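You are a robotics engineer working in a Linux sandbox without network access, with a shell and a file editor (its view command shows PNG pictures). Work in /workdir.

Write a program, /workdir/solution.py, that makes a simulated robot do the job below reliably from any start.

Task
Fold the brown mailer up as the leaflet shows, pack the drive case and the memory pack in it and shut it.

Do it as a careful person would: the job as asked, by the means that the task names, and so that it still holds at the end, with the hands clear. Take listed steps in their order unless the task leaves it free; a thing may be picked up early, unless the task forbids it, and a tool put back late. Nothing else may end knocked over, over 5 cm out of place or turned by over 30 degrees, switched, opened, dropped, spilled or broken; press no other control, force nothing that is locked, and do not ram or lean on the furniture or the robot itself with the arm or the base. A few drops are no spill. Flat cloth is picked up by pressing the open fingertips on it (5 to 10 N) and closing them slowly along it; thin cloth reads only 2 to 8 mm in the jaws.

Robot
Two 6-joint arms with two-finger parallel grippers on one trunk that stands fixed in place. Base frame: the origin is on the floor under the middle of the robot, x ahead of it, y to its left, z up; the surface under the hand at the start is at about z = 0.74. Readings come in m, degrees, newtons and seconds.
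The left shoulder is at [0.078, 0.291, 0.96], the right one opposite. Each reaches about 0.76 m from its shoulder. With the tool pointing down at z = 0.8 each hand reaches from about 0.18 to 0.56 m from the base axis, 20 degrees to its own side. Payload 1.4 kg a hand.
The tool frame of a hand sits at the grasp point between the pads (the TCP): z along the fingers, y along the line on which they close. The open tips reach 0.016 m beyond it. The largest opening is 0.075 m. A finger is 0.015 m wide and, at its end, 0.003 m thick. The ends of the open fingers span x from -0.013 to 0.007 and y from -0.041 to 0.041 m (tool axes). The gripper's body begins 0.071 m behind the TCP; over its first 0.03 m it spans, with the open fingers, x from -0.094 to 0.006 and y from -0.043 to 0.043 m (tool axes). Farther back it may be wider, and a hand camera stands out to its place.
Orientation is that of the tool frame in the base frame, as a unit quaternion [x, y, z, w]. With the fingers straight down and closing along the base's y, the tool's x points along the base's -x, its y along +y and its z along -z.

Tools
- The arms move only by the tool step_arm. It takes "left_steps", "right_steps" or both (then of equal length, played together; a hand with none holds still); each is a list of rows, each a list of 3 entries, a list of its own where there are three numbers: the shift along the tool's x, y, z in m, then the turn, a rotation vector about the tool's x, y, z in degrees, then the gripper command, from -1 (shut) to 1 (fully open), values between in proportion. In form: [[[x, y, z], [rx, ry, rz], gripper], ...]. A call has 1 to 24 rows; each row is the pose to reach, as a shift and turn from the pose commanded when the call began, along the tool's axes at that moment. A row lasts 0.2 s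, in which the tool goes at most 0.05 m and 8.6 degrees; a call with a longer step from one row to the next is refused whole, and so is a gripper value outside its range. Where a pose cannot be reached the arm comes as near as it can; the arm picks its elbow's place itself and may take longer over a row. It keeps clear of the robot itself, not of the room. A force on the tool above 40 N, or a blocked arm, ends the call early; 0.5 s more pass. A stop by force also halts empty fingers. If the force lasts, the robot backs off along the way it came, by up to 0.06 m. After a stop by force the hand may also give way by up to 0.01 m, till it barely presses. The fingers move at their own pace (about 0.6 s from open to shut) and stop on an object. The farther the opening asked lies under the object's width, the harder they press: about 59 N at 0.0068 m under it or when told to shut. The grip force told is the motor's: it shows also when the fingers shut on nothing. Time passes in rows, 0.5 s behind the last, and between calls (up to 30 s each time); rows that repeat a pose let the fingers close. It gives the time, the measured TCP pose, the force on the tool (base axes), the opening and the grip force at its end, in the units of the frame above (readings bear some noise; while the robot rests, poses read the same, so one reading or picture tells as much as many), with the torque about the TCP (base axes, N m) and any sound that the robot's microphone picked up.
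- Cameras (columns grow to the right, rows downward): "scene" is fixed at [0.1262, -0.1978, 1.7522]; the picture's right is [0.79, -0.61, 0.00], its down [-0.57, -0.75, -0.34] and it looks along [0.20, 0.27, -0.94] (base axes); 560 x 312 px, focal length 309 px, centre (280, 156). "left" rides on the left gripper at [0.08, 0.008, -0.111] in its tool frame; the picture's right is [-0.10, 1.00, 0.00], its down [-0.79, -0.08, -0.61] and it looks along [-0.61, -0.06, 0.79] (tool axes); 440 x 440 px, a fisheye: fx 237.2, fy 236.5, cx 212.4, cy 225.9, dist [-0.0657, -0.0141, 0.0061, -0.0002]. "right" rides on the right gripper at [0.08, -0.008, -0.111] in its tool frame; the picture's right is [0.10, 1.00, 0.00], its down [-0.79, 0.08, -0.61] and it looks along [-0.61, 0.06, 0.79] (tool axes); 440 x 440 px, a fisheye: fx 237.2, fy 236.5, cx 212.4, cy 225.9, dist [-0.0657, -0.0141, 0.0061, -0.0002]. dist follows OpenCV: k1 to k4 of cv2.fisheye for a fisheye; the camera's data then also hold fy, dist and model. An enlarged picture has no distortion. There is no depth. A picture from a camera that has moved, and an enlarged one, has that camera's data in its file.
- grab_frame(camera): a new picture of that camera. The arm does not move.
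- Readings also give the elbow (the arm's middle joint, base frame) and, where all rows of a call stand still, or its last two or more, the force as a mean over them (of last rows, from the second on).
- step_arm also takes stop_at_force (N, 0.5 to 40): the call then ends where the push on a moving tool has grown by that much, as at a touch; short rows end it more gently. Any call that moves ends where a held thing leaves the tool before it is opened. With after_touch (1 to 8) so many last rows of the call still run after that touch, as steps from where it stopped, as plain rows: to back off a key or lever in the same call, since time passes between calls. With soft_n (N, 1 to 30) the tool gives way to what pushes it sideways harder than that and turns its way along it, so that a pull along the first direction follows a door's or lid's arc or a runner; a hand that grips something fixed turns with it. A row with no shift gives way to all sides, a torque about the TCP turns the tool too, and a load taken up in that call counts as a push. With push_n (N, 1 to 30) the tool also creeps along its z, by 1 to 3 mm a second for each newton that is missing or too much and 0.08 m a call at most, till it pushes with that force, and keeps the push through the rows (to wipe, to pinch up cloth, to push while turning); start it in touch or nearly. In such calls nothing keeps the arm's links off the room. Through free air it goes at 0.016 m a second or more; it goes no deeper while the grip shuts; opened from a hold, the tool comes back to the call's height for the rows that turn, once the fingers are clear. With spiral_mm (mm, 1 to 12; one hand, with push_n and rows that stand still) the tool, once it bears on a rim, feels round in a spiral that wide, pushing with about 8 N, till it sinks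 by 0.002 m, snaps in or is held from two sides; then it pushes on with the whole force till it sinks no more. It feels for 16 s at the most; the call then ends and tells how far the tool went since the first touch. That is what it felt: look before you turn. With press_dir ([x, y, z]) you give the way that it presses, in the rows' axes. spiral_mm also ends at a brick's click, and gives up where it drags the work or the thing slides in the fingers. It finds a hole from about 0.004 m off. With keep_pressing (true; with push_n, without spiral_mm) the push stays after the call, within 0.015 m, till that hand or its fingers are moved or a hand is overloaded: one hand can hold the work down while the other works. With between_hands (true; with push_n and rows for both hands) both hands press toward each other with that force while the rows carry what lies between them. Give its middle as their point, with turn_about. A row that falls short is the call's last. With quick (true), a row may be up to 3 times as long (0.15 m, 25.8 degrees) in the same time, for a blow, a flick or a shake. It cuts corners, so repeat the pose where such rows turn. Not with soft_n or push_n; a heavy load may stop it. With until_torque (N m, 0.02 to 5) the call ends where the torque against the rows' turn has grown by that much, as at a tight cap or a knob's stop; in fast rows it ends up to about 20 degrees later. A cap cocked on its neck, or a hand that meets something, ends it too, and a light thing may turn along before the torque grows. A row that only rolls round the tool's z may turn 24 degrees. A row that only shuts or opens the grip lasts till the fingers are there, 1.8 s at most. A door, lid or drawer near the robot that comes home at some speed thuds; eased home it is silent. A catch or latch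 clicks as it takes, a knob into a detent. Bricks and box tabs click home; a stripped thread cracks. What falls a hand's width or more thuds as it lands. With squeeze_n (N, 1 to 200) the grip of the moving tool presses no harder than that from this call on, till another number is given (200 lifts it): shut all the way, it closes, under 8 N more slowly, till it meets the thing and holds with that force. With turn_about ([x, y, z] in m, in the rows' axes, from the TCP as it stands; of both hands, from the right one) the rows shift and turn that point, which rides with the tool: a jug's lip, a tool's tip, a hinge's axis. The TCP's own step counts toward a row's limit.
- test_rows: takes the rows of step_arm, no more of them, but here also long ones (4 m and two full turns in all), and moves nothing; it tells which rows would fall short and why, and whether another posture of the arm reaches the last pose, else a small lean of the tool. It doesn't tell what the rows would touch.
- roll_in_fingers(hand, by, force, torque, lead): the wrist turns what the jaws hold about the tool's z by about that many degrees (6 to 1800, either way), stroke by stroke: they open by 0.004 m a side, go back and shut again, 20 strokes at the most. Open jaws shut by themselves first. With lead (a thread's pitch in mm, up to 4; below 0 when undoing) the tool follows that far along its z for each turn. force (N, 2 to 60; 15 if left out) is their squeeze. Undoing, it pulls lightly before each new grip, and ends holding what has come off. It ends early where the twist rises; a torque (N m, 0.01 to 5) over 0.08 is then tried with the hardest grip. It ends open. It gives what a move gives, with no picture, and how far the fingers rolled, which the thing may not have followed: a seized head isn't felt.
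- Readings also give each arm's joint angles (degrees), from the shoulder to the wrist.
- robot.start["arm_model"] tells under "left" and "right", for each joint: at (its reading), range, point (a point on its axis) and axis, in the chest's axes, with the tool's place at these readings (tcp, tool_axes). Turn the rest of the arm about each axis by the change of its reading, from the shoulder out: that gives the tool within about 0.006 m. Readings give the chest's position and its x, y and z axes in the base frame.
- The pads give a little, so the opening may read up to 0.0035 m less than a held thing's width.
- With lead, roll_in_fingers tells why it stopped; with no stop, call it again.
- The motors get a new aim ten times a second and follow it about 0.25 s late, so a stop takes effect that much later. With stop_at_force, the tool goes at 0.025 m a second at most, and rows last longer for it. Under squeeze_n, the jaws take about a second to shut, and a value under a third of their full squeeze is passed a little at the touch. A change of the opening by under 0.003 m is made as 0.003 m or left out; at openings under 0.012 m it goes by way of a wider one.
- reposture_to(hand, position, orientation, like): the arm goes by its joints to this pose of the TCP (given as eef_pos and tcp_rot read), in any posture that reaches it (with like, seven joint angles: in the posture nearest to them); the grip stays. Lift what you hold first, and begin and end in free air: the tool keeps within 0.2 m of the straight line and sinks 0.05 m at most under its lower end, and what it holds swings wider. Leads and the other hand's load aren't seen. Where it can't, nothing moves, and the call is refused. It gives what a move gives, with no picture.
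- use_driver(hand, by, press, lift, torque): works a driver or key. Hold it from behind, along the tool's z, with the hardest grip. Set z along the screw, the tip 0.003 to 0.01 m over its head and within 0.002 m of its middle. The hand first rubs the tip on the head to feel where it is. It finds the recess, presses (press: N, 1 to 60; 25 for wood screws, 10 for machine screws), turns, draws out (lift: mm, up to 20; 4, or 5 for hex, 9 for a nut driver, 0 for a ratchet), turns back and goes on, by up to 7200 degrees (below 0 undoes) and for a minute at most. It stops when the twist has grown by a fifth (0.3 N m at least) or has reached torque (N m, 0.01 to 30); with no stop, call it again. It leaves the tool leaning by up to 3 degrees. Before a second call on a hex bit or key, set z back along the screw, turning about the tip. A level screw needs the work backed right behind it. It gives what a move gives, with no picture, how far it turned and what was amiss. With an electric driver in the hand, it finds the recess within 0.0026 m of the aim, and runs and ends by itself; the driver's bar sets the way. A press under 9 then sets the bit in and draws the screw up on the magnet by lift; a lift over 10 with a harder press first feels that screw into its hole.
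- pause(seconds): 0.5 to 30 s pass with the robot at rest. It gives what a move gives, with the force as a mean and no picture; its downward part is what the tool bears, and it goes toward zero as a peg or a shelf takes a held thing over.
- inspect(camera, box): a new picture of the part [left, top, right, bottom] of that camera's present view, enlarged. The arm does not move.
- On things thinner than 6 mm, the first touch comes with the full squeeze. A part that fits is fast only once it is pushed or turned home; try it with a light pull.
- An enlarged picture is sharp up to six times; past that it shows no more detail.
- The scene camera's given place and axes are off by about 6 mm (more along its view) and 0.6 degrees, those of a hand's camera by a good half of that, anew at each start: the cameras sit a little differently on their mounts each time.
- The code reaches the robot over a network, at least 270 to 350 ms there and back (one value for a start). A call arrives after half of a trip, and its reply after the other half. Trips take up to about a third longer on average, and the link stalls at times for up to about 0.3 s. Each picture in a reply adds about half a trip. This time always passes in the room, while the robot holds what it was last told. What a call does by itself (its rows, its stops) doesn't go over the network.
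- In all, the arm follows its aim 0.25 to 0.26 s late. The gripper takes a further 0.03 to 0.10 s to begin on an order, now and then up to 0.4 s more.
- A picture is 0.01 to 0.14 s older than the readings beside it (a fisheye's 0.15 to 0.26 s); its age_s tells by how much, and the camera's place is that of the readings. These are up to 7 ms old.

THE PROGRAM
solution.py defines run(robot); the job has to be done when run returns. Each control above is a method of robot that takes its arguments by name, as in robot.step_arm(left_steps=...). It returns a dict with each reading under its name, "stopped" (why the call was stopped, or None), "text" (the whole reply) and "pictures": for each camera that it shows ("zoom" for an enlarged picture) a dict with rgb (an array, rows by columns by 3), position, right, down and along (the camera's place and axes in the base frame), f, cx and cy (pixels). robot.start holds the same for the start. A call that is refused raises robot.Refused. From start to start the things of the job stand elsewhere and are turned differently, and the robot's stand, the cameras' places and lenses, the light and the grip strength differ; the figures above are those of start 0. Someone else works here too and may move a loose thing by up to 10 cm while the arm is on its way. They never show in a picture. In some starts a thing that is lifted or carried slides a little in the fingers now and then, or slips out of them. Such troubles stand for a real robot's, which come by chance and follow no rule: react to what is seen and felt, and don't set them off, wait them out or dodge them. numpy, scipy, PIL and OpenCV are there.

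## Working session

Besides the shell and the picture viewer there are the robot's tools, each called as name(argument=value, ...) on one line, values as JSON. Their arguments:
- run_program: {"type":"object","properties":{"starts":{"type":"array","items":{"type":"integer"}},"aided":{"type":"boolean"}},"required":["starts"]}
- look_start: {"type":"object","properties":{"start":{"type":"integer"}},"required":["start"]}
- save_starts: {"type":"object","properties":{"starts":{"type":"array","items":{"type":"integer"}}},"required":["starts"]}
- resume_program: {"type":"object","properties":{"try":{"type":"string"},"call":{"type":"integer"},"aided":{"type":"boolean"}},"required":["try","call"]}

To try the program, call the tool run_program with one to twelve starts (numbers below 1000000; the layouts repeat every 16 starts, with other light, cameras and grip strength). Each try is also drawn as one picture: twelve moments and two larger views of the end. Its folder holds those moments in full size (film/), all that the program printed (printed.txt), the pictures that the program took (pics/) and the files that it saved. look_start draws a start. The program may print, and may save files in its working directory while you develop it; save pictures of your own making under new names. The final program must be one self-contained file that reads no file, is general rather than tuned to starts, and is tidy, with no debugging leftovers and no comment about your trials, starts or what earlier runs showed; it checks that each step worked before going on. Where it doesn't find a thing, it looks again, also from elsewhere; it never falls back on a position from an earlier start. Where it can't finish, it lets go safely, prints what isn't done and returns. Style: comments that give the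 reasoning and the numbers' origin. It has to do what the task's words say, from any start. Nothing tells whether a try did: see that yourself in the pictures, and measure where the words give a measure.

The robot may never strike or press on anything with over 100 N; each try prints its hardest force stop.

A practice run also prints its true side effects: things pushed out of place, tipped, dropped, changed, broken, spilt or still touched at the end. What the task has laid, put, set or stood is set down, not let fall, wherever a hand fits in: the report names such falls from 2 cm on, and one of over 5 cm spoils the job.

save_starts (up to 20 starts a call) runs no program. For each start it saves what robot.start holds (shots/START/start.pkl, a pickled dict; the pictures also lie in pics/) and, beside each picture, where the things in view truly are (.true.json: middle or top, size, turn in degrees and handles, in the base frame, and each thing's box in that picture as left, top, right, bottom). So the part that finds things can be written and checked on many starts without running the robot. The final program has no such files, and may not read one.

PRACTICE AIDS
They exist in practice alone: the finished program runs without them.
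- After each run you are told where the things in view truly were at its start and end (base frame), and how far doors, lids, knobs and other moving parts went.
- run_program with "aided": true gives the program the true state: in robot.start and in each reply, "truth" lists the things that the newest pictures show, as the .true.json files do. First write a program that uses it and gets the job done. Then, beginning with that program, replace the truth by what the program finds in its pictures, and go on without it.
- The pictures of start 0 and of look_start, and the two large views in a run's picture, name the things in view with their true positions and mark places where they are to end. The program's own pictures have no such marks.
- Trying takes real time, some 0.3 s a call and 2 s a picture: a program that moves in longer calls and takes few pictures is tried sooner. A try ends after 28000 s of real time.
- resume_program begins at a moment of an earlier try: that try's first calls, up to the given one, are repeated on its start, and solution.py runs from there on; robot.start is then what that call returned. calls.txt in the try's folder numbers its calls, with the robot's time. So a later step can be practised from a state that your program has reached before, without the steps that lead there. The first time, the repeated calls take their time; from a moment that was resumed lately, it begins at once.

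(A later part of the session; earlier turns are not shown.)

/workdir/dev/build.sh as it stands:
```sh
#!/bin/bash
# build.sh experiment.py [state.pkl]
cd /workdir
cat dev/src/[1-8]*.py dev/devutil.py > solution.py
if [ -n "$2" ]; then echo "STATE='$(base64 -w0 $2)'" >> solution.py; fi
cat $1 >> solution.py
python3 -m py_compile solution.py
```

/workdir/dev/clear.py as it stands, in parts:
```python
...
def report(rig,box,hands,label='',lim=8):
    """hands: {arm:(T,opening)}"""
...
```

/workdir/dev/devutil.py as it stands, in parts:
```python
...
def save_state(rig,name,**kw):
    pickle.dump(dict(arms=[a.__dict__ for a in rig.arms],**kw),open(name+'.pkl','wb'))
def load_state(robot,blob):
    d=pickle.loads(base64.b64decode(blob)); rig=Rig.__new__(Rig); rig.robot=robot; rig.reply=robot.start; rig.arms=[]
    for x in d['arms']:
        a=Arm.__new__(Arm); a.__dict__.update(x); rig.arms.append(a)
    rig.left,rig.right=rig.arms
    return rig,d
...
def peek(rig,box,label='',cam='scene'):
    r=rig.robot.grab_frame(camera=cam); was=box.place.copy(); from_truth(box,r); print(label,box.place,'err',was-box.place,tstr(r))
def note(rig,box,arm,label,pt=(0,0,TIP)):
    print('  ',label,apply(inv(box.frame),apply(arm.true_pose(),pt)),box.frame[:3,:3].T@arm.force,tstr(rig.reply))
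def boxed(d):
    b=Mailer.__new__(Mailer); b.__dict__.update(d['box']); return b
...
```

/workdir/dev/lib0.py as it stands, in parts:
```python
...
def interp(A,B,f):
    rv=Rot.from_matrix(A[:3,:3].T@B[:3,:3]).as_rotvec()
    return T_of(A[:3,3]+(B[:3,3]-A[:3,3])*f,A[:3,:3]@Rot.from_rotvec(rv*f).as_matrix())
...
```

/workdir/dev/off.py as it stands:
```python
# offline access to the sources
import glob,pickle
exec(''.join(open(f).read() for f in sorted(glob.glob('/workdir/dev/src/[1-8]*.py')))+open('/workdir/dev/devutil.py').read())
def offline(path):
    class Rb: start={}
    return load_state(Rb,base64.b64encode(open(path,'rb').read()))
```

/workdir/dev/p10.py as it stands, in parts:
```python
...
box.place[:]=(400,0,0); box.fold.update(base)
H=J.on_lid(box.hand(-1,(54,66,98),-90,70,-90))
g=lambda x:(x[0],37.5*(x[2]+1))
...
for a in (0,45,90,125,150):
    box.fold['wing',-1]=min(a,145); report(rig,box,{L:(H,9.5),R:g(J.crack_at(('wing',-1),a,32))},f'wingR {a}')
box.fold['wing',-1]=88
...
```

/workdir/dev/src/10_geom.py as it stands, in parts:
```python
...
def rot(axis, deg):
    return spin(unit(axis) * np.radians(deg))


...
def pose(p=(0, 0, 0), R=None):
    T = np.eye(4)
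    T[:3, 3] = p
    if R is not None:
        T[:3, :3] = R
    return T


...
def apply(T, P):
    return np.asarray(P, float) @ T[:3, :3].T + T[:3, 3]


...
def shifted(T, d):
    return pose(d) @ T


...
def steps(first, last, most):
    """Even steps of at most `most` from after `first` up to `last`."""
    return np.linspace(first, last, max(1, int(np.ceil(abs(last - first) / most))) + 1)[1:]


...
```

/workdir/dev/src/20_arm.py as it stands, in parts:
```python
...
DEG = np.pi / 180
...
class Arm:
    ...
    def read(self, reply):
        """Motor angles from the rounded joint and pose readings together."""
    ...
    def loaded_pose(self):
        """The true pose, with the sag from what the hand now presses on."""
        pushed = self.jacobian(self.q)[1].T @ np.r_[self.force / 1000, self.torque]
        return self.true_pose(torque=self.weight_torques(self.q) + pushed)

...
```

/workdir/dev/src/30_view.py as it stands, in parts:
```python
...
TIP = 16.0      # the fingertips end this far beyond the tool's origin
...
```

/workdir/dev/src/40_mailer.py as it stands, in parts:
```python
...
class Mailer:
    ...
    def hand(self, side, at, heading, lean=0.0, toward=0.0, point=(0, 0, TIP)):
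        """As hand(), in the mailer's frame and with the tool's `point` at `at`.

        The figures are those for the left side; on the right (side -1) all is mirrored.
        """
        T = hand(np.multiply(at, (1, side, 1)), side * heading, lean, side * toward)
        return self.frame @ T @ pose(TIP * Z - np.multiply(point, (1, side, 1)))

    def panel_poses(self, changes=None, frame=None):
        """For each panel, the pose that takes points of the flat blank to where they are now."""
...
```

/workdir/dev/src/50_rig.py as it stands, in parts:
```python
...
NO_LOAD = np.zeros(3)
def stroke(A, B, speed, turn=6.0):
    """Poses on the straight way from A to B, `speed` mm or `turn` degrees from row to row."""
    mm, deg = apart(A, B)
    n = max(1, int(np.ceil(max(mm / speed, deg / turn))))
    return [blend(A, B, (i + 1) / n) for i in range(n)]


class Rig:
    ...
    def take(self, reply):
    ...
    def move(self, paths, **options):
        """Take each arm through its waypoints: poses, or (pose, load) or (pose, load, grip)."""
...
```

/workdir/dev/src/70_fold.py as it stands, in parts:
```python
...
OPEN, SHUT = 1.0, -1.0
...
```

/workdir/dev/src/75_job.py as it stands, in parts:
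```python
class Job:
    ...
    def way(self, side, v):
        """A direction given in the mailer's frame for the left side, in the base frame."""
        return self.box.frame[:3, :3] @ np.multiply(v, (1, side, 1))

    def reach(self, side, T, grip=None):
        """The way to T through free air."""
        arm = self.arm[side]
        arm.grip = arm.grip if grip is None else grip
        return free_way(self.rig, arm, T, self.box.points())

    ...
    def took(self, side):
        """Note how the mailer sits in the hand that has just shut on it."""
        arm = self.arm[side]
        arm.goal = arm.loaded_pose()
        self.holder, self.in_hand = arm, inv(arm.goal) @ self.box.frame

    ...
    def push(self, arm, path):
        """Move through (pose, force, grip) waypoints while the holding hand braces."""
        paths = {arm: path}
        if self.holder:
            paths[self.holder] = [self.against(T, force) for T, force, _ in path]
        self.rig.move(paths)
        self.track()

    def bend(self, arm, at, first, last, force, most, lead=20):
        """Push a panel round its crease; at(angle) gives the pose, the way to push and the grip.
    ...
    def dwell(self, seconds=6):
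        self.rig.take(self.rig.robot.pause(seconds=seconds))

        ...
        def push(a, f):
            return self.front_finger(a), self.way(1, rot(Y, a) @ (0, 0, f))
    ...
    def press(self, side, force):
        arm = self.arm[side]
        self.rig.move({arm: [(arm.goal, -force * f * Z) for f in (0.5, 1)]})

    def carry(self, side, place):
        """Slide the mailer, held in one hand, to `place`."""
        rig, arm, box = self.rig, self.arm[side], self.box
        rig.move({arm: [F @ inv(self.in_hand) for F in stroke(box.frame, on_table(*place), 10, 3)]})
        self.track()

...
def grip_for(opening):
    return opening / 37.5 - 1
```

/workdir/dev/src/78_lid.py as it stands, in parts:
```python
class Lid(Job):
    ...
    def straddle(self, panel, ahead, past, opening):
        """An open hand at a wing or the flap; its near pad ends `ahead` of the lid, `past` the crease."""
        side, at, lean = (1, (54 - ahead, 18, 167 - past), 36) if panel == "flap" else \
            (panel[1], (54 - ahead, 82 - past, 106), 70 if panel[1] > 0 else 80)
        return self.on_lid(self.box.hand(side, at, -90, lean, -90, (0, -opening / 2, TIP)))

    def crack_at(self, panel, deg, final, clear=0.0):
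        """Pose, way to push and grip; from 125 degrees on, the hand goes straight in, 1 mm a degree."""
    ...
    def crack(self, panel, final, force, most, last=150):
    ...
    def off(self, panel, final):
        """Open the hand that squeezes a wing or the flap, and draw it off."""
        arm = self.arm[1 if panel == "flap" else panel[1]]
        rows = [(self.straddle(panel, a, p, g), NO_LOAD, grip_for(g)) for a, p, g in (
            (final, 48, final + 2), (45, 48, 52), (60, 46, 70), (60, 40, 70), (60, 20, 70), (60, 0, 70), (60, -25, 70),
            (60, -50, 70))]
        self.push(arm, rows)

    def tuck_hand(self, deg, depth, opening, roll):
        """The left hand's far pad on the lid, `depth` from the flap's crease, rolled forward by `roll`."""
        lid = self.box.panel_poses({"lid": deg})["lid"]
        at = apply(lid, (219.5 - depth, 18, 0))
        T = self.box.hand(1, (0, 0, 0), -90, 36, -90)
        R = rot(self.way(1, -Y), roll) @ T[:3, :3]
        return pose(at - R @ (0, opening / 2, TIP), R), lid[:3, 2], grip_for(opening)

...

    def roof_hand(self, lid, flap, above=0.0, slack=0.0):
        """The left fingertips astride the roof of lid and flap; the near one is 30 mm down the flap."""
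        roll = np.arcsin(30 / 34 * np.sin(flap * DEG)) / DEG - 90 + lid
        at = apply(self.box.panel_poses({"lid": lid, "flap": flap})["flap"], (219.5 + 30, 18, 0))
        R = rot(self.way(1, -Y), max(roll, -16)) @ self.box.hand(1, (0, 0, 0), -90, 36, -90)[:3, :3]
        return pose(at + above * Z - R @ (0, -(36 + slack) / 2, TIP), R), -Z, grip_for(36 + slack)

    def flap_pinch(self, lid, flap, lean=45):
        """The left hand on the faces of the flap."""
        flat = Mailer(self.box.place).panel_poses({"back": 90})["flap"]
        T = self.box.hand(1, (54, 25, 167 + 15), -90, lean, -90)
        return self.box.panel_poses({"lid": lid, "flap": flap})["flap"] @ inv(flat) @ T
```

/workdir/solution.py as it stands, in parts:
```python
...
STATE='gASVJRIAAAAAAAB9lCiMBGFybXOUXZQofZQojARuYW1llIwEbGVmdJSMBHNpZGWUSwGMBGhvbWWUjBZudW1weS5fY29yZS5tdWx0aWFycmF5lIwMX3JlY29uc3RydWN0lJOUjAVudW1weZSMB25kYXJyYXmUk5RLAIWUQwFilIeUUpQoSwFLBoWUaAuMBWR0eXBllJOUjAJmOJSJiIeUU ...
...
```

```bash
cd /workdir; cat > dev/e37.py <<'E'
def run(robot):
    rig,d=load_state(robot,STATE); L,R=rig.arms; box=boxed(d); J=Lid(rig,box); rig.take(robot.start)
    J.took(-1); J.press(-1,5)
    J.crack('flap',32,6,10,110); J.dwell(4); note(rig,box,L,'dwelt')
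    J.push(L,[(T,f*w,g) for (T,w,g),f in ((J.crack_at('flap',a,32),np.interp(a,(70,100),(0,2))) for a in steps(110,45,9))]); peek(rig,box,'flap')
    T=J.flap_pinch(0,44); before=T@pose(-70*Z)
    rig.move({L:J.reach(1,before,grip_for(50))+[before]+stroke(before,T,15)+[(T,NO_LOAD,SHUT)]*6}); peek(rig,box,f'pinched {L.opening}')
    if not 1<L.opening<4 or box.fold['wing',1]<80: return
    T=R.goal; rig.move({R:[T,T]+[(T,NO_LOAD,grip_for(20))]*3+stroke(T,shifted(T,J.way(-1,(0,90,20))),20)}); peek(rig,box,'R off')
    J.took(1); J.press(1,7)
    J.crack(('wing',-1),32,3,8); print(R.opening)
    J.push(R,[(R.goal,NO_LOAD,R.grip)]*2); J.dwell(6); note(rig,box,R,f'dwelt {R.opening}')
    J.off(('wing',-1),32); peek(rig,box,'wing')
    save_state(rig,'s9',box=box.__dict__)
E
dev/build.sh dev/e37.py runs/059_start3/s8.pkl
cat > dev/p11.py <<'E'
exec(open('dev/p10.py').read().split('H=J.on_lid')[0])
g=lambda x:(x[0],37.5*(x[2]+1))
box.place[:]=(372,0,-3); box.fold['wing',1]=87; box.fold['flap']=44
H=J.flap_pinch(0,44)
for a in (0,45,90,125,150):
    box.fold['wing',-1]=min(a,145); report(rig,box,{L:(H,3),R:g(J.crack_at(('wing',-1),a,32))},f'wingR {a}')
box.fold['wing',-1]=88
for a,p,o in ((45,48,52),(60,46,70),(60,20,70),(60,-25,70)): report(rig,box,{L:(H,3),R:(J.straddle(('wing',-1),a,p,o),o)},f'off {a} {p}')
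E
python3 dev/p11.py
```

```text
wingR 0 | L q=[34, 5, 134, -18, 69, -65] tip(flap:0) fing(flap:0) | R q=[0, 39, 108, 16, 11, -72] tip(wingR:1) fing(wingR:0) | hands 159 links 266
wingR 45 | L q=[34, 5, 134, -18, 69, -65] tip(flap:0) fing(flap:0) | R q=[1, 33, 120, 1, 11, -64] tip(wingR:1) fing(wingR:5) | hands 151 links 253
wingR 90 | L q=[34, 5, 134, -18, 69, -65] tip(flap:0) fing(flap:0) | R q=[7, 31, 129, -25, 14, -44] tip(wingR:1) | hands 127 links 223
wingR 125 | L q=[34, 5, 134, -18, 69, -65] tip(flap:0) fing(flap:0) | R q=[11, 32, 130, -38, 17, -34] tip(wingR:0) fing(lid:6,wingR:6) | hands 106 links 199
wingR 150 | L q=[34, 5, 134, -18, 69, -65] tip(flap:0) fing(flap:0) | R q=[15, 34, 130, -45, 20, -27] tip(lid:0,wingR:0) fing(lid:0,flap:2,wingR:0) | hands 85 links 174
off 45 48 | L q=[34, 5, 134, -18, 69, -65] tip(flap:0) fing(flap:0) | R q=[15, 33, 131, -47, 21, -26] fing(lid:6,flap:6,wingR:0) | hands 86 links 173
off 60 46 | L q=[34, 5, 134, -18, 69, -65] tip(flap:0) fing(flap:0) | R q=[15, 33, 133, -47, 21, -26] | hands 89 links 174
off 60 20 | L q=[34, 5, 134, -18, 69, -65] tip(flap:0) fing(flap:0) | R q=[11, 31, 133, -39, 17, -34] | hands 109 links 198
off 60 -25 | L q=[34, 5, 134, -18, 69, -65] tip(flap:0) fing(flap:0) | R q=[3, 28, 130, -11, 12, -56] | hands 146 links 241
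```

resume_program(try="059_start3", call=206, aided=true)

```text
start 3: the program ran to its end; ended at 550 s after 29 calls; force stops 0; side effects: mailer flap is still touched; picture: runs/065_start3/film.png
truly, at the start (base frame, m): brown mailer middle [0.383, -0.011, 0.741], turned -83.0 degrees; drive case middle [0.408, 0.301, 0.748], turned -161.0 degrees; brown mailer inside top [0.387, -0.011, 0.743], turned -83.0 degrees; memory pack middle [0.384, -0.375, 0.748], turned -52.0 degrees; brown mailer right inner wall middle [0.408, -0.201, 0.741], turned to 0.0 degrees (shut 90.0, open 0.0); brown mailer right wall top middle [0.404, -0.168, 0.741], turned to 0.0 degrees (shut 90.0, open 0.0); brown mailer right front ear middle [0.316, -0.135, 0.741], turned to -0.0 degrees (shut 90.0, open 0.0); brown mailer right outer wall middle [0.4, -0.134, 0.741], turned to -0.0 degrees (shut 90.0, open 0.0); brown mailer left front ear middle [0.286, 0.091, 0.741], turned to -0.0 degrees (shut 90.0, open 0.0); brown mailer right back ear middle [0.481, -0.113, 0.741], turned to 0.0 degrees (shut 90.0, open 0.0); brown mailer left outer wall middle [0.367, 0.112, 0.741], turned to -0.0 degrees (shut 90.0, open 0.0); brown mailer left wall top middle [0.363, 0.145, 0.741], turned to 0.0 degrees (shut 90.0, open 0.0); brown mailer left inner wall middle [0.358, 0.178, 0.741], turned to 0.0 degrees (shut 90.0, open 0.0); brown mailer front wall middle [0.3, -0.022, 0.741], turned to 0.0 degrees (shut 90.0, open 0.0); brown mailer back wall middle [0.467, 0.0, 0.741], turned to -0.0 degrees (shut 90.0, open 0.0); brown mailer left back ear middle [0.451, 0.112, 0.741], turned to 0.0 degrees (shut 90.0, open 0.0)
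truly, at the end (base frame, m): brown mailer middle [0.384, 0.001, 0.742], turned -93.0 degrees; brown mailer inside top [0.388, 0.001, 0.743], turned -93.0 degrees; memory pack middle [0.384, -0.375, 0.748], turned -52.0 degrees; brown mailer tuck flap middle [0.424, -0.001, 0.926], turned to 48.6 degrees (shut 90.0, open 0.0); brown mailer right lid wing middle [0.414, -0.084, 0.856], turned to 87.8 degrees (shut 90.0, open 0.0); brown mailer lid middle [0.441, -0.002, 0.855], turned to -2.7 degrees (shut 90.0, open 0.0); brown mailer right wall top middle [0.379, -0.089, 0.803], turned to 80.8 degrees (shut 90.0, open 0.0); brown mailer left lid wing middle [0.423, 0.082, 0.856], turned to 87.2 degrees (shut 90.0, open 0.0); brown mailer right outer wall middle [0.379, -0.093, 0.772], turned to 89.6 degrees (shut 90.0, open 0.0); brown mailer right inner wall middle [0.379, -0.086, 0.774], turned to 98.4 degrees (shut 90.0, open 0.0); brown mailer left wall top middle [0.389, 0.091, 0.803], turned to 81.2 degrees (shut 90.0, open 0.0); brown mailer back wall middle [0.438, -0.002, 0.772], turned to 90.0 degrees (shut 90.0, open 0.0); brown mailer left inner wall middle [0.389, 0.087, 0.774], turned to 98.0 degrees (shut 90.0, open 0.0); brown mailer left outer wall middle [0.389, 0.094, 0.772], turned to 89.6 degrees (shut 90.0, open 0.0); brown mailer front wall middle [0.331, 0.004, 0.772], turned to 90.5 degrees (shut 90.0, open 0.0); mailer leaflet middle [0.761, -0.103, 0.873], turned -91.0 degrees
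truly, parts that move: brown mailer right inner wall turns from 90 (shut) to 0 (open) degrees: 0 at the start, 0 to 98.4 on the way, 98.4 at the end; brown mailer right wall top turns from 90 (shut) to 0 (open) degrees: 0 at the start, 0 to 80.8 on the way, 80.8 at the end; brown mailer right front ear turns from 90 (shut) to 0 (open) degrees: -0 at the start, -0 to -0 on the way, -0 at the end; brown mailer right outer wall turns from 90 (shut) to 0 (open) degrees: -0 at the start, -0 to 89.6 on the way, 89.6 at the end; brown mailer left front ear turns from 90 (shut) to 0 (open) degrees: -0 at the start, -0 to -0 on the way, -0 at the end; brown mailer right back ear turns from 90 (shut) to 0 (open) degrees: 0 at the start, 0 to 0 on the way, 0 at the end; brown mailer left outer wall turns from 90 (shut) to 0 (open) degrees: -0 at the start, -0 to 89.6 on the way, 89.6 at the end; brown mailer left wall top turns from 90 (shut) to 0 (open) degrees: 0 at the start, 0 to 81.2 on the way, 81.2 at the end
   20 21 F6.0 [ 75.6  22.1 200. ] [9.  0.4 2.3] [387 -1 742 y-2 t0] front=91 back=89 flap=13 outerL=90 topL=81 innerL=98 wingL=87 outerR=90 topR=81 innerR=98
   41 25 F5.8 [ 73.   22.3 199.9] [ 9.3 -1.4  4.3] [386 -1 742 y-2 t0] lid=1 flap=14
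   45 45 F7.0 [ 62.6  21.9 194.4] [4.4 0.4 2.4] [386 -1 742 y-2 t0] flap=33
   65 70 F7.1 [ 50.6  22.1 178.9] [ 8.  -1.9  5.4] [386 -1 742 y-2 t0] flap=70
   90 92 F6.1 [ 52.3  21.8 166.3] [ 2.8 -0.6  4.5] [386 -1 741 y-2 t0] flap=93
   110 114 F5.8 [ 54.7  21.3 153.8] [0.4 0.5 4.4] [385 0 741 y-3 t0] lid=-1 flap=118
   dwelt [ 54.8  21.4 153.9] [0.9 0.2 4.3] [385 0 741 y-3 t0] 
flap [375.1   1.8  -2.6] err [-1.4 -0.4 -0. ] [385 0 742 y-3 t0] flap=69
pinched 2.1 [374.9   2.   -2.8] err [ 0.2 -0.2  0.2] [385 0 742 y-3 t0] flap=46
R off [374.9   1.6  -2.9] err [-0.   0.4  0.1] [385 0 742 y-3 t0] 
   20 25 F3.0 [  69.9 -118.8  103. ] [4.2 0.  0.2] [384 0 741 y-3 t0] lid=-2 flap=48 wingR=22
   45 44 F2.1 [  57.1 -113.8  105.5] [ 4.6 -1.6 -2. ] [384 1 742 y-3 t0] wingR=40
   64 66 F2.2 [  49.  -100.6  105.6] [ 2.8 -2.2 -2.1] [384 1 742 y-3 t0] wingR=61
   86 88 F1.9 [ 44.1 -86.6 106.2] [-0.3 -0.7  1.1] [384 1 742 y-3 t0] wingR=81
   108 103 F1.6 [ 42.5 -74.9 106. ] [ 0.  -2.4 -0.4] [384 1 742 y-3 t0] wingR=99
   123 127 F2.3 [ 46.3 -59.9 106.2] [-1.5 -2.4  0.8] [384 1 742 y-3 t0] wingR=122
   147 146 F1.7 [ 40.  -38.6 104.2] [ 0.  -2.   0.2] [384 1 742 y-3 t1] wingR=143
   150 149 F2.0 [ 40.8 -35.5 104.5] [-1.1 -2.3  2. ] [384 1 742 y-3 t0] wingR=148
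30.4
   dwelt 30.4 [ 40.  -37.6 104.5] [-0.2 -0.9  0.2] [384 1 742 y-3 t0] 
wing [373.9   2.6  -2.9] err [ 2.7 -1.9 -0.3] [384 1 742 y-3 t0] wingR=88
```

```bash
cd /workdir; tail -3 runs/065_start3/calls.txt | cut -c1-150; python3 - <<'E'
import re
p='/workdir/dev/src/78_lid.py'; s=open(p).read()
a=s.index('    def roof_hand'); b=s.index('    def flap_pinch')
s=s[:a]+'''    def roof_hand(self, lid, flap, opening, roll, above=0.0):
        """The left fingertips astride the roof of lid and flap; the near one is 36 mm down the flap."""
        at = apply(self.box.panel_poses({"lid": lid, "flap": flap})["flap"], (219.5 + 36, 15, 0))
        R = rot(self.way(1, -Y), roll) @ self.box.hand(1, (0, 0, 0), -90, 30, -90)[:3, :3]
        return pose(at + above * Z - R @ (0, -opening / 2, TIP), R)

    def steer(self, arm, legs, most):
        """Go through lists of (pose, force, grip); between them, add the force that was missing."""
        extra = np.zeros(3)
        for leg in legs:
            self.rig.move({arm: [(T, force + extra, grip) for T, force, grip in leg]})
            lag = apply(arm.goal, TIP * Z) - apply(arm.loaded_pose(), TIP * Z)
            extra = np.clip(extra + 0.2 * lag, -most, most)
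            note(self.rig,self.box,arm,f'{lag} {extra}')

'''+s[b:]
open(p,'w').write(s)
E
cat > dev/e38.py <<'E'
def row(J,a,f0,ab=0,k=1):
    fl=np.interp(a,(0,8,36),(f0,f0+14,112)); g=np.interp(a,(30,42),(54,43)); roll=max(a-34,-14)
    F=J.way(1,(np.interp(a,(0,20,36,44),(-1.3,0,1.8,0.5)),0,-np.interp(a,(0,36,44,66),(4,5.5,4,3))))
    return J.roof_hand(a,fl,g,roll,ab),k*F,grip_for(g)
def run(robot):
    rig,d=load_state(robot,STATE); L,R=rig.arms; box=boxed(d); J=Lid(rig,box); rig.take(robot.start)
    J.press(1,0)
    T=J.flap_pinch(0,56)
    rig.move({L:stroke(L.goal,T,4,3)+[(T,NO_LOAD,grip_for(g)) for g in (12,24,36,44,44)]+stroke(T,T@pose(-70*Z),15)}); J.holder=None; peek(rig,box,'off')
    save_state(rig,'s10',box=box.__dict__)
    f0=box.fold['flap']
    first=row(J,0,f0,30,0)
    rig.move({L:J.reach(1,first[0],first[2])+[first]+[row(J,0,f0,h,0) for h in steps(30,0,7)]}); note(rig,box,L,'on')
    E=(0,10,18,24,30,36,42,50,58,66)
    J.steer(L,[[row(J,a,f0) for a in steps(p,q,2)] for p,q in zip(E,E[1:])],3)
    peek(rig,box,'in')
    save_state(rig,'s11',box=box.__dict__)
    def trow(*r):
        T,w,g=J.tuck_hand(*r); return T,-3.5*Z,g
    rig.move({L:[trow(67,33,43,r) for r in steps(32,0,6)]+[trow(68,33,g,-(g-43)/3) for g in steps(43,64,4)]}); note(rig,box,L,'rolled')
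    J.bend(L,lambda a:J.tuck_hand(a,33,64,-7),68,92,4,10,10)
    rig.move({L:[(L.goal,-8*Z)]}); J.dwell(8); note(rig,box,L,'dwelt')
    rig.move({L:[(L.goal,-3*Z),L.goal]+stroke(L.goal,shifted(L.goal,70*Z),8)}); peek(rig,box,'free')
    J.dwell(20); peek(rig,box,'later')
E
dev/build.sh dev/e38.py runs/065_start3/s9.pkl
cat > dev/p11.py <<'E'
exec(open('dev/p10.py').read().split('H=J.on_lid')[0]); exec(open('dev/e38.py').read())
g=lambda x:(x[0],37.5*(x[2]+1))
box.place[:]=(372,0,-3); box.fold['wing',1]=87; box.fold['wing',-1]=87
for a in (0,8,16,24,30,36,42,54,66):
    box.fold['lid']=a; box.fold['flap']=np.interp(a,(0,8,36),(56,70,112)); report(rig,box,{L:g(row(J,a,56))},f'{a}')
E
python3 dev/p11.py
```

```text
233 546.3 s pause
234 548.8 s step_arm
235 549.2 s grab_frame
0 | L q=[30, 51, 43, 82, 56, -58] tip(flap:0) fing(flap:4)
8 | L q=[31, 43, 58, 72, 56, -56] tip(flap:0) fing(flap:5)
16 | L q=[32, 39, 68, 66, 56, -55] tip(flap:0) fing(flap:5)
24 | L q=[33, 34, 81, 55, 59, -54] tip(flap:0) fing(flap:4)
30 | L q=[35, 28, 91, 44, 62, -52] tip(flap:0) fing(flap:4)
36 | L q=[37, 24, 101, 33, 66, -51] tip(flap:0) fing(flap:3)
42 | L q=[39, 19, 110, 24, 70, -50] tip(lid:0,flap:0) fing(lid:4,flap:3)
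54 | L q=[44, 13, 125, 4, 79, -50] tip(lid:0,flap:0) fing(lid:4,flap:3)
66 | L q=[49, 13, 138, -16, 88, -51] tip(lid:0,flap:0) fing(lid:4,flap:3)
```

resume_program(try="065_start3", call=235, aided=true)

```text
start 3: the program crashed; ended at 556 s after 3 calls; force stops 0; side effects: none; picture: runs/066_start3/film.png
truly, at the start (base frame, m): brown mailer middle [0.383, -0.011, 0.741], turned -83.0 degrees; drive case middle [0.408, 0.301, 0.748], turned -161.0 degrees; brown mailer inside top [0.387, -0.011, 0.743], turned -83.0 degrees; memory pack middle [0.384, -0.375, 0.748], turned -52.0 degrees; brown mailer right inner wall middle [0.408, -0.201, 0.741], turned to 0.0 degrees (shut 90.0, open 0.0); brown mailer right wall top middle [0.404, -0.168, 0.741], turned to 0.0 degrees (shut 90.0, open 0.0); brown mailer right front ear middle [0.316, -0.135, 0.741], turned to -0.0 degrees (shut 90.0, open 0.0); brown mailer right outer wall middle [0.4, -0.134, 0.741], turned to -0.0 degrees (shut 90.0, open 0.0); brown mailer left front ear middle [0.286, 0.091, 0.741], turned to -0.0 degrees (shut 90.0, open 0.0); brown mailer right back ear middle [0.481, -0.113, 0.741], turned to 0.0 degrees (shut 90.0, open 0.0); brown mailer left outer wall middle [0.367, 0.112, 0.741], turned to -0.0 degrees (shut 90.0, open 0.0); brown mailer left wall top middle [0.363, 0.145, 0.741], turned to 0.0 degrees (shut 90.0, open 0.0); brown mailer left inner wall middle [0.358, 0.178, 0.741], turned to 0.0 degrees (shut 90.0, open 0.0); brown mailer front wall middle [0.3, -0.022, 0.741], turned to 0.0 degrees (shut 90.0, open 0.0); brown mailer back wall middle [0.467, 0.0, 0.741], turned to -0.0 degrees (shut 90.0, open 0.0); brown mailer left back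 ear middle [0.451, 0.112, 0.741], turned to 0.0 degrees (shut 90.0, open 0.0)
truly, at the end (base frame, m): brown mailer middle [0.385, 0.0, 0.741], turned -93.0 degrees; drive case middle [0.408, 0.301, 0.748], turned -161.0 degrees; brown mailer inside top [0.389, 0.0, 0.743], turned -93.0 degrees; memory pack middle [0.384, -0.375, 0.748], turned -52.0 degrees; brown mailer right lid wing middle [0.413, -0.084, 0.856], turned to 87.8 degrees (shut 90.0, open 0.0); brown mailer right wall top middle [0.38, -0.09, 0.803], turned to 80.8 degrees (shut 90.0, open 0.0); brown mailer tuck flap middle [0.419, -0.001, 0.923], turned to 56.4 degrees (shut 90.0, open 0.0); brown mailer right outer wall middle [0.38, -0.093, 0.772], turned to 89.6 degrees (shut 90.0, open 0.0); brown mailer right inner wall middle [0.38, -0.086, 0.774], turned to 98.4 degrees (shut 90.0, open 0.0); brown mailer left lid wing middle [0.422, 0.082, 0.856], turned to 87.2 degrees (shut 90.0, open 0.0); brown mailer lid middle [0.44, -0.003, 0.855], turned to -1.1 degrees (shut 90.0, open 0.0); brown mailer left wall top middle [0.39, 0.09, 0.803], turned to 81.2 degrees (shut 90.0, open 0.0); brown mailer left inner wall middle [0.39, 0.087, 0.774], turned to 98.0 degrees (shut 90.0, open 0.0); brown mailer left outer wall middle [0.39, 0.094, 0.772], turned to 89.6 degrees (shut 90.0, open 0.0); brown mailer front wall middle [0.331, 0.003, 0.772], turned to 90.5 degrees (shut 90.0, open 0.0); mailer leaflet middle [0.761, -0.103, 0.873], turned -91.0 degrees
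truly, parts that move: brown mailer right inner wall turns from 90 (shut) to 0 (open) degrees: 0 at the start, 0 to 98.4 on the way, 98.4 at the end; brown mailer right wall top turns from 90 (shut) to 0 (open) degrees: 0 at the start, 0 to 80.8 on the way, 80.8 at the end; brown mailer right front ear turns from 90 (shut) to 0 (open) degrees: -0 at the start, -0 to -0 on the way, -0 at the end; brown mailer right outer wall turns from 90 (shut) to 0 (open) degrees: -0 at the start, -0 to 89.6 on the way, 89.6 at the end; brown mailer left front ear turns from 90 (shut) to 0 (open) degrees: -0 at the start, -0 to -0 on the way, -0 at the end; brown mailer right back ear turns from 90 (shut) to 0 (open) degrees: 0 at the start, 0 to 0 on the way, 0 at the end; brown mailer left outer wall turns from 90 (shut) to 0 (open) degrees: -0 at the start, -0 to 89.6 on the way, 89.6 at the end; brown mailer left wall top turns from 90 (shut) to 0 (open) degrees: 0 at the start, 0 to 81.2 on the way, 81.2 at the end
off [374.9   1.8  -2.9] err [-1.   0.8 -0. ] [385 0 741 y-3 t0] front=90 back=90 lid=-1 flap=56 outerL=90 topL=81 innerL=98 wingL=87 outerR=90 topR=81 innerR=98 wingR=88
      way left 12 -inf [-70 150 220]
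Traceback (most recent call last):
  File "solution.py", line 1426, in run
    rig.move({L:J.reach(1,first[0],first[2])+[first]+[row(J,0,f0,h,0) for h in steps(30,0,7)]}); note(rig,box,L,'on')
    ~~~~~~~~^^^^^^^^^^^^^^^^^^^^^^^^^^^^^^^^^^^^^^^^^^^^^^^^^^^^^^^^^^^^^^^^^^^^^^^^^^^^^^^^^^^
  File "solution.py", line 659, in move
    raise Failed(f"the {arm.name} hand does not reach {T[:3, 3].round()}")
<run_path>.Failed: the left hand does not reach [430.  22. 965.]
```

```bash
cd /workdir; sed -i 's/roll=max(a-34,-14)/roll=np.interp(a,(0,30,66),(0,-4,32))/' dev/e38.py; sed -i 's/(0, 0, 0), -90, 30, -90)\[:3, :3\]/(0, 0, 0), -90, 36, -90)[:3, :3]/' dev/src/78_lid.py
cat >> dev/p11.py <<'E'
report(rig,box,{L:g(row(J,0,56,30))},'above')
for r in ((67,33,43,0),(68,33,64,-7),(92,33,64,-7)): box.fold['lid']=r[0]; report(rig,box,{L:g(J.tuck_hand(*r))},'tuck')
E
python3 dev/p11.py; dev/build.sh dev/e38.py runs/065_start3/s9.pkl
```

```text
0 | L q=[30, 31, 76, 53, 58, -57] tip(flap:0) fing(flap:1)
8 | L q=[31, 27, 84, 48, 57, -55] tip(flap:0) fing(flap:3)
16 | L q=[32, 26, 90, 44, 57, -54] tip(flap:0) fing(flap:4)
24 | L q=[33, 25, 94, 40, 57, -53] tip(flap:0) fing(flap:4)
30 | L q=[33, 26, 96, 38, 57, -53] tip(flap:0) fing(flap:3)
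36 | L q=[35, 22, 106, 28, 60, -52] tip(flap:0) fing(lid:8,flap:2)
42 | L q=[37, 17, 115, 18, 64, -51] tip(lid:0,flap:0) fing(lid:3,flap:2)
54 | L q=[41, 12, 130, -2, 72, -51] tip(lid:0,flap:0) fing(lid:3,flap:2)
66 | L q=[46, 12, 142, -23, 81, -53] tip(lid:0,flap:0) fing(lid:3,flap:2)
above | L q=[30, 31, 69, 60, 58, -57]
tuck | L q=[36, 20, 114, 21, 60, -50] tip(lid:0) fing(lid:4)
tuck | L q=[35, 23, 110, 29, 56, -49] tip(lid:0) fing(lid:4)
tuck | L q=[36, 25, 114, 22, 56, -49] tip(lid:0) fing(lid:4)
```

resume_program(try="065_start3", call=235, aided=true)

```text
start 3: the program ran to its end; ended at 622 s after 27 calls; force stops 0; side effects: mailer flap is still touched; picture: runs/067_start3/film.png
truly, at the start (base frame, m): brown mailer middle [0.383, -0.011, 0.741], turned -83.0 degrees; drive case middle [0.408, 0.301, 0.748], turned -161.0 degrees; brown mailer inside top [0.387, -0.011, 0.743], turned -83.0 degrees; memory pack middle [0.384, -0.375, 0.748], turned -52.0 degrees; brown mailer right inner wall middle [0.408, -0.201, 0.741], turned to 0.0 degrees (shut 90.0, open 0.0); brown mailer right wall top middle [0.404, -0.168, 0.741], turned to 0.0 degrees (shut 90.0, open 0.0); brown mailer right front ear middle [0.316, -0.135, 0.741], turned to -0.0 degrees (shut 90.0, open 0.0); brown mailer right outer wall middle [0.4, -0.134, 0.741], turned to -0.0 degrees (shut 90.0, open 0.0); brown mailer left front ear middle [0.286, 0.091, 0.741], turned to -0.0 degrees (shut 90.0, open 0.0); brown mailer right back ear middle [0.481, -0.113, 0.741], turned to 0.0 degrees (shut 90.0, open 0.0); brown mailer left outer wall middle [0.367, 0.112, 0.741], turned to -0.0 degrees (shut 90.0, open 0.0); brown mailer left wall top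 middle [0.363, 0.145, 0.741], turned to 0.0 degrees (shut 90.0, open 0.0); brown mailer left inner wall middle [0.358, 0.178, 0.741], turned to 0.0 degrees (shut 90.0, open 0.0); brown mailer front wall middle [0.3, -0.022, 0.741], turned to 0.0 degrees (shut 90.0, open 0.0); brown mailer back wall middle [0.467, 0.0, 0.741], turned to -0.0 degrees (shut 90.0, open 0.0); brown mailer left back ear middle [0.451, 0.112, 0.741], turned to 0.0 degrees (shut 90.0, open 0.0)
truly, at the end (base frame, m): brown mailer middle [0.264, 0.018, 0.747], turned -97.0 degrees; drive case middle [0.408, 0.301, 0.748], turned -161.0 degrees; brown mailer inside top [0.268, 0.017, 0.748], turned -97.0 degrees; memory pack middle [0.384, -0.375, 0.748], turned -52.0 degrees; brown mailer tuck flap middle [0.291, 0.014, 0.911], turned to 78.4 degrees (shut 90.0, open 0.0); brown mailer lid middle [0.32, 0.011, 0.855], turned to 7.6 degrees (shut 90.0, open 0.0); brown mailer left lid wing middle [0.308, 0.096, 0.854], turned to 87.1 degrees (shut 90.0, open 0.0); brown mailer right lid wing middle [0.288, -0.069, 0.854], turned to 87.7 degrees (shut 90.0, open 0.0); brown mailer left wall top middle [0.281, 0.106, 0.808], turned to 81.2 degrees (shut 90.0, open 0.0); brown mailer back wall middle [0.32, 0.011, 0.772], turned to 90.3 degrees (shut 90.0, open 0.0); brown mailer left inner wall middle [0.277, 0.103, 0.779], turned to 98.0 degrees (shut 90.0, open 0.0); brown mailer front wall middle [0.213, 0.024, 0.782], turned to 90.5 degrees (shut 90.0, open 0.0); brown mailer right wall top middle [0.258, -0.073, 0.808], turned to 80.8 degrees (shut 90.0, open 0.0); brown mailer left outer wall middle [0.278, 0.11, 0.777], turned to 89.6 degrees (shut 90.0, open 0.0); brown mailer right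 inner wall middle [0.256, -0.068, 0.779], turned to 98.4 degrees (shut 90.0, open 0.0); brown mailer right outer wall middle [0.255, -0.075, 0.777], turned to 89.6 degrees (shut 90.0, open 0.0)
truly, parts that move: brown mailer right inner wall turns from 90 (shut) to 0 (open) degrees: 0 at the start, 0 to 98.4 on the way, 98.4 at the end; brown mailer right wall top turns from 90 (shut) to 0 (open) degrees: 0 at the start, 0 to 80.8 on the way, 80.8 at the end; brown mailer right front ear turns from 90 (shut) to 0 (open) degrees: -0 at the start, -0 to -0 on the way, -0 at the end; brown mailer right outer wall turns from 90 (shut) to 0 (open) degrees: -0 at the start, -0 to 89.6 on the way, 89.6 at the end; brown mailer left front ear turns from 90 (shut) to 0 (open) degrees: -0 at the start, -0 to -0 on the way, -0 at the end; brown mailer right back ear turns from 90 (shut) to 0 (open) degrees: 0 at the start, 0 to 0 on the way, 0 at the end; brown mailer left outer wall turns from 90 (shut) to 0 (open) degrees: -0 at the start, -0 to 89.6 on the way, 89.6 at the end; brown mailer left wall top turns from 90 (shut) to 0 (open) degrees: 0 at the start, 0 to 81.2 on the way, 81.2 at the end
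off [374.9   1.8  -2.9] err [-1.   0.8 -0. ] [385 0 741 y-3 t0] front=90 back=90 lid=-1 flap=56 outerL=90 topL=81 innerL=98 wingL=87 outerR=90 topR=81 innerR=98 wingR=88
   on [ 51.2  15.5 184.3] [-0.4 -0.1  0.4] [385 0 741 y-3 t0] lid=0 flap=68
   [ 7.7 -6.3 12.3] [ 1.5 -1.3  2.5] [ 18.3  21.4 157.3] [ 1.8 -0.1  1.5] [384 5 741 y-3 t0] back=91 lid=11 flap=91
   [-9.1  2.7 -1.3] [-0.3 -0.7  2.2] [ 21.2  13.3 154. ] [2.4 0.7 3.1] [384 0 741 y-3 t0] lid=9 flap=101
   [-3.7  2.5 -1.1] [-1.  -0.2  2. ] [  8.7  13.4 140.5] [1.4 0.8 4.3] [384 0 741 y-3 t0] lid=12 flap=107
   [-7.   2.6 -4. ] [-2.4  0.3  1.2] [  7.7  13.4 130.4] [0.9 0.4 3.5] [384 0 741 y-3 t0] lid=14 flap=114
   [-0.3 -2.9  2.7] [-2.5 -0.3  1.7] [ -4.4  18.7 114.2] [ 0.9 -0.3  2.9] [362 4 741 y-2 t0] lid=9 flap=127
   [ 7.8 -1.6  6.5] [-0.9 -0.6  3. ] [-21.2  17.1 103.7] [ 2.6 -0.4  1.8] [338 3 741 y-2 t0] lid=7 flap=136
   [ 4.4 -1.3  2.1] [-0.  -0.9  3. ] [-22.8  16.3  99.2] [ 1.1 -0.1  1.4] [337 3 742 y-3 t0] lid=11 flap=132
   [-8.   0.1 -7.2] [-1.6 -0.9  1.6] [-15.3  15.5  97.7] [ 1.3 -0.2  2.4] [338 2 742 y-2 t0] lid=14 flap=139
   [ -8.    6.4 -15.2] [-3.   0.4 -1.5] [-19.    9.5  93.6] [-1.1  1.2  7.9] [341 -2 742 y-4 t0] lid=23
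in [330.9  -0.6  -3.5] err [44.   2.3  0.6] [341 -2 742 y-4 t0] 
   rolled [-17.7  12.3 105. ] [-1.1  0.9  7.8] [302 4 744 y-9 t3] lid=6 flap=88
   78 49 F4.0 [-11.2  10.1 102.7] [ 2.2  2.5 14.1] [303 4 752 y-9 t11] lid=16
   78 50 F5.2 [-10.6   9.8 101.4] [ 1.6  1.7 14.2] [303 4 754 y-9 t13] lid=19
   78 50 F6.4 [ -9.2   9.9 100.2] [ 0.5  2.  15.3] [304 4 756 y-9 t15] lid=22
   78 51 F7.6 [-9.4  9.9 99.8] [ 0.9  2.4 15.5] [304 4 756 y-9 t16] 
   78 51 F8.8 [-8.1  9.8 99. ] [ 1.4  2.1 15.8] [304 4 757 y-9 t17] lid=24
   78 50 F10.0 [-8.3  9.9 98.4] [ 2.2  3.1 17.6] [304 4 758 y-9 t18] 
   dwelt [-5.2  9.9 97.8] [ 1.   2.  13.9] [305 3 760 y-9 t20] lid=28
free [253.5  18.8  -6.8] err [ 77.5 -19.3   3.4] [264 18 747 y-7 t6] lid=8 flap=78
later [253.5  18.8  -6.8] err [0. 0. 0.] [264 18 747 y-7 t5] back=90
```

```bash
cd /workdir; cat > dev/p11.py <<'E'
exec(open('dev/p10.py').read().split('H=J.on_lid')[0])
box.fold['wing',1]=87; box.fold['wing',-1]=87
for pl in ((410,0,0),(440,0,0),(420,0,-15),(420,40,-15)):
  box.place[:]=pl; print(pl)
  for a,f in ((20,45),(40,45),(45,50)):
    box.fold['lid']=a; box.fold['flap']=f; report(rig,box,{L:(J.flap_pinch(a,f),3)},f' pinch {a}')
  for a,f,g,r,ab in ((22,62,62,-10,30),(38,76,60,-12,0),(46,112,44,12,0),(66,112,44,32,0)):
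    box.fold['lid']=a; box.fold['flap']=f; report(rig,box,{L:(J.roof_hand(a,f,g,r,ab),g)},f' roof {a}')
E
python3 dev/p11.py
```

```text
(410, 0, 0)
 pinch 20 | L q=[40, 12, 150, -56, 82, -72] tip(flap:0) fing(flap:0)
 pinch 40 | L q=[48, 41, 158, -87, 92, -84] MISS 84 tip(flap:0) fing(flap:0)
 pinch 45 | L q=[49, 58, 166, -87, 94, -91] MISS 257 tip(flap:0) fing(flap:0)
 roof 22 | L q=[29, 37, 65, 64, 53, -54]
 roof 38 | L q=[30, 35, 83, 49, 53, -52] tip(lid:0,flap:0) fing(lid:7,flap:3)
 roof 46 | L q=[35, 20, 112, 13, 67, -51] tip(lid:0,flap:0) fing(lid:4,flap:2)
 roof 66 | L q=[43, 17, 135, -21, 81, -53] tip(lid:0,flap:0) fing(lid:4,flap:2)
(440, 0, 0)
 pinch 20 | L q=[36, 16, 144, -54, 78, -73] tip(flap:0) fing(flap:0)
 pinch 40 | L q=[43, 40, 153, -87, 87, -84] MISS 55 tip(flap:0) fing(flap:0)
 pinch 45 | L q=[44, 56, 155, -87, 89, -91] MISS 188 tip(flap:0) fing(flap:0)
 roof 22 | L q=[27, 46, 50, 71, 53, -56]
 roof 38 | L q=[28, 42, 72, 55, 52, -54] tip(lid:0,flap:0) fing(lid:7,flap:3)
 roof 46 | L q=[33, 25, 105, 17, 65, -53] tip(lid:0,flap:0) fing(lid:4,flap:2)
 roof 66 | L q=[39, 21, 129, -19, 79, -56] tip(lid:0,flap:0) fing(lid:4,flap:2)
(420, 0, -15)
 pinch 20 | L q=[30, 15, 144, -51, 58, -81] tip(flap:0) fing(flap:0)
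 pinch 40 | L q=[32, 41, 156, -87, 62, -87] MISS 69 tip(flap:0) fing(flap:0)
 pinch 45 | L q=[33, 58, 163, -87, 62, -90] MISS 242 tip(flap:0) fing(flap:0)
 roof 22 | L q=[28, 55, 33, 87, 52, -73] MISS 8
 roof 38 | L q=[29, 47, 62, 70, 51, -72] tip(lid:0,flap:0) fing(lid:7,flap:3)
 roof 46 | L q=[31, 26, 103, 26, 58, -70] tip(lid:0,flap:0) fing(lid:4,flap:2)
 roof 66 | L q=[35, 19, 131, -14, 65, -70] tip(lid:0,flap:0) fing(lid:4,flap:2)
(420, 40, -15)
 pinch 20 | L q=[22, 12, 148, -49, 51, -85] tip(flap:0) fing(flap:0)
 pinch 40 | L q=[24, 41, 161, -87, 53, -88] MISS 92 tip(flap:0) fing(flap:0)
 pinch 45 | L q=[24, 61, 174, -87, 53, -90] MISS 362 tip(flap:0) fing(flap:0)
 roof 22 | L q=[24, 49, 45, 87, 52, -78] MISS 1
 roof 38 | L q=[24, 44, 69, 70, 52, -78] tip(lid:0,flap:0) fing(lid:7,flap:3)
 roof 46 | L q=[26, 23, 107, 28, 56, -76] tip(lid:0,flap:0) fing(lid:4,flap:2)
 roof 66 | L q=[29, 16, 135, -12, 61, -76] tip(lid:0,flap:0) fing(lid:4,flap:2)
```

```bash
cd /workdir; sed -i 's/def flap_pinch(self, lid, flap, lean=45)/def flap_pinch(self, lid, flap, lean=70)/; s/(54, 25, 167 + 15), -90, lean/(54, 40, 167 + 17), -90, lean/' dev/src/78_lid.py; cat > dev/p11.py <<'E'
exec(open('dev/p10.py').read().split('H=J.on_lid')[0])
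box.fold['wing',1]=87; box.fold['wing',-1]=87
for pl,ln in (((372,0,0),60),((372,0,0),70),((420,0,0),60),((420,0,0),70)):
  box.place[:]=pl; print(pl,ln)
  for a,f in ((0,45),(20,45),(40,45),(45,55)):
    box.fold['lid']=a; box.fold['flap']=f; report(rig,box,{L:(J.flap_pinch(a,f,ln),3)},f' pinch {a}')
  box.fold['lid']=0; box.fold['flap']=69
  for b in (0,30,60): report(rig,box,{L:(J.flap_pinch(0,60,ln)@pose(-b*Z),30)},f' open {b}')
E
python3 dev/p11.py
```

```text
(372, 0, 0) 60
 pinch 0 | L q=[25, 6, 141, -32, 50, -65] tip(flap:0) fing(flap:0)
 pinch 20 | L q=[32, 11, 160, -69, 60, -73] tip(flap:0) fing(flap:0)
 pinch 40 | L q=[39, 47, 174, -87, 68, -84] MISS 211 tip(flap:0) fing(flap:0)
 pinch 45 | L q=[-92, 117, 174, -87, 69, -117] MISS 608 tip(flap:0) fing(flap:0) base:21
 open 0 | L q=[27, 10, 150, -55, 54, -72] fing(flap:5)
 open 30 | L q=[23, 4, 155, -52, 51, -74] fing(flap:6)
 open 60 | L q=[18, -4, 158, -47, 46, -76]
(372, 0, 0) 70
 pinch 0 | L q=[20, 12, 141, -42, 36, -64] tip(flap:0) fing(flap:0)
 pinch 20 | L q=[25, 17, 158, -76, 43, -73] tip(flap:0) fing(flap:0)
 pinch 40 | L q=[30, 47, 170, -87, 50, -85] MISS 187 tip(flap:0) fing(flap:0)
 pinch 45 | L q=[-9, 98, 174, -87, 3, -114] MISS 422 tip(flap:0) fing(flap:0)
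 open 0 | L q=[21, 17, 149, -62, 39, -72] fing(flap:5,wingL:8)
 open 30 | L q=[16, 12, 152, -59, 35, -74] fing(flap:6)
 open 60 | L q=[11, 7, 155, -54, 29, -78]
(420, 0, 0) 60
 pinch 0 | L q=[22, 14, 130, -28, 47, -68] tip(flap:0) fing(flap:0)
 pinch 20 | L q=[27, 17, 150, -65, 54, -75] tip(flap:0) fing(flap:0)
 pinch 40 | L q=[32, 43, 159, -87, 61, -85] MISS 106 tip(flap:0) fing(flap:0)
 pinch 45 | L q=[32, 69, 174, -87, 61, -94] MISS 436 tip(flap:0) fing(flap:0)
 open 0 | L q=[23, 17, 140, -51, 51, -74] fing(flap:5)
 open 30 | L q=[20, 12, 144, -49, 47, -75] fing(flap:6)
 open 60 | L q=[15, 6, 148, -45, 43, -78]
(420, 0, 0) 70
 pinch 0 | L q=[17, 19, 130, -37, 34, -66] tip(flap:0) fing(flap:0)
 pinch 20 | L q=[21, 22, 148, -70, 39, -75] tip(flap:0) fing(flap:0)
 pinch 40 | L q=[25, 44, 156, -87, 44, -85] MISS 92 tip(flap:0) fing(flap:0)
 pinch 45 | L q=[25, 61, 163, -87, 45, -94] MISS 256 tip(flap:0) fing(flap:0)
 open 0 | L q=[18, 23, 138, -56, 36, -73] fing(flap:5,wingL:8)
 open 30 | L q=[14, 19, 141, -54, 32, -76] fing(flap:6)
 open 60 | L q=[9, 15, 144, -49, 28, -79]
```

```bash
cd /workdir; sed -i 's/def flap_pinch(self, lid, flap, lean=70)/def flap_pinch(self, lid, flap, lean=45)/; s/(54, 40, 167 + 17), -90, lean/(54, 25, 167 + 15), -90, lean/' dev/src/78_lid.py
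cat > dev/e39.py <<'E'
K=np.array([(22,55,60,-6,0),(27,66,60,-9,1.7),(37,77,60,-12,2.6),(40,90,55,-5,3.5),(46,112,44,12,3.5),(66,112,44,32,3)])
def row(J,a,ab=0):
    _,fl,g,roll,F=[np.interp(a,K[:,0],c) for c in K.T]
    return J.roof_hand(a,fl,g,roll,ab),-F*Z,grip_for(g)
def run(robot):
    rig,d=load_state(robot,STATE); L,R=rig.arms; box=boxed(d); J=Lid(rig,box); rig.take(robot.start)
    T=L.goal; J.took(1); J.carry(1,(430,0,0)); peek(rig,box,'carried')
    def lean(a,f):
        P=box.panel_poses({'lid':a})['lid']
        return J.flap_pinch(a,np.interp(a,(20,38),(46,35))), f*P[:3,2]-min(7,f/np.tan(max(a,1)*DEG))*P[:3,0]
    E=(0,12,22,30,38,38)
    J.steer(L,[[lean(a,min(2.4,0.5+a/6)) for a in steps(p,q,3)] for p,q in zip(E,E[1:])],3); J.dwell(6); note(rig,box,L,'dwelt')
    T=lean(22,0)[0]
    rig.move({L:[lean(a,(a-22)/8) for a in steps(38,22,3)]+[(T,NO_LOAD,grip_for(g)) for g in (12,24,36,36)]+stroke(T,T@pose(-55*Z),15)}); J.holder=None; peek(rig,box,'off')
    save_state(rig,'s10',box=box.__dict__)
    first=row(J,22,30)
    rig.move({L:J.reach(1,first[0],first[2])+[first]+[row(J,22,h) for h in steps(30,0,7)]}); note(rig,box,L,'on')
    E=(22,30,37,40,43,46,52,59,66)
    J.steer(L,[[row(J,a) for a in np.linspace(p,q,5)[1:]] for p,q in zip(E,E[1:])],1.5)
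    peek(rig,box,'in')
    save_state(rig,'s11',box=box.__dict__)
    if box.fold['lid']<60: return
    def trow(*r):
        T,w,g=J.tuck_hand(*r); return T,-3.5*Z,g
    rig.move({L:[trow(67,33,43,r) for r in steps(32,0,6)]+[trow(68,33,g,-(g-43)/3) for g in steps(43,64,4)]}); note(rig,box,L,'rolled')
    J.bend(L,lambda a:J.tuck_hand(a,33,64,-7),68,92,4,10,10)
    rig.move({L:[(L.goal,-8*Z)]}); J.dwell(8); note(rig,box,L,'dwelt')
    rig.move({L:[(L.goal,-3*Z),L.goal]+stroke(L.goal,shifted(L.goal,70*Z),8)}); peek(rig,box,'free')
    J.dwell(20); peek(rig,box,'later')
E
dev/build.sh dev/e39.py runs/065_start3/s9.pkl
cat > dev/p11.py <<'E'
exec(open('dev/p10.py').read().split('H=J.on_lid')[0]); exec(open('dev/e39.py').read())
g=lambda x:(x[0],37.5*(x[2]+1))
box.place[:]=(430,0,-3); box.fold['wing',1]=87; box.fold['wing',-1]=87
for a,f,b in ((0,46,0),(38,35,0),(22,45,55)):
    box.fold['lid']=a; box.fold['flap']=f; report(rig,box,{L:(J.flap_pinch(a,f)@pose(-b*Z),3)},f' pinch {a}')
report(rig,box,{L:g(row(J,22,30))},'above')
for a,f,*_ in K:
    box.fold['lid']=a; box.fold['flap']=f; report(rig,box,{L:g(row(J,a))},f'{a}')
for r in ((67,33,43,0),(68,33,64,-7),(92,33,64,-7)): box.fold['lid']=r[0]; report(rig,box,{L:g(J.tuck_hand(*r))},'tuck')
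E
python3 dev/p11.py
```

```text
 pinch 0 | L q=[29, 14, 123, -17, 65, -69] tip(flap:0) fing(flap:0)
 pinch 38 | L q=[40, 24, 155, -79, 80, -78] tip(flap:0) fing(flap:0)
 pinch 22 | L q=[33, 3, 158, -56, 73, -76] tip(flap:0)
above | L q=[28, 41, 57, 67, 54, -58]
22.0 | L q=[28, 40, 65, 60, 54, -58] tip(flap:0) fing(flap:4)
27.0 | L q=[28, 41, 67, 60, 53, -58] tip(flap:0) fing(flap:4)
37.0 | L q=[28, 42, 72, 57, 52, -57] tip(lid:1,flap:0) fing(lid:7,flap:3)
40.0 | L q=[30, 36, 84, 44, 55, -57] tip(lid:0,flap:0) fing(lid:5,flap:3)
46.0 | L q=[33, 24, 106, 17, 64, -56] tip(lid:0,flap:0) fing(lid:4,flap:2)
66.0 | L q=[39, 20, 131, -19, 76, -58] tip(lid:0,flap:0) fing(lid:4,flap:2)
tuck | L q=[31, 30, 100, 29, 58, -55] tip(lid:0) fing(lid:4)
tuck | L q=[31, 33, 94, 38, 55, -55] tip(lid:0) fing(lid:4)
tuck | L q=[31, 35, 99, 31, 55, -54] tip(lid:0) fing(lid:4)
```

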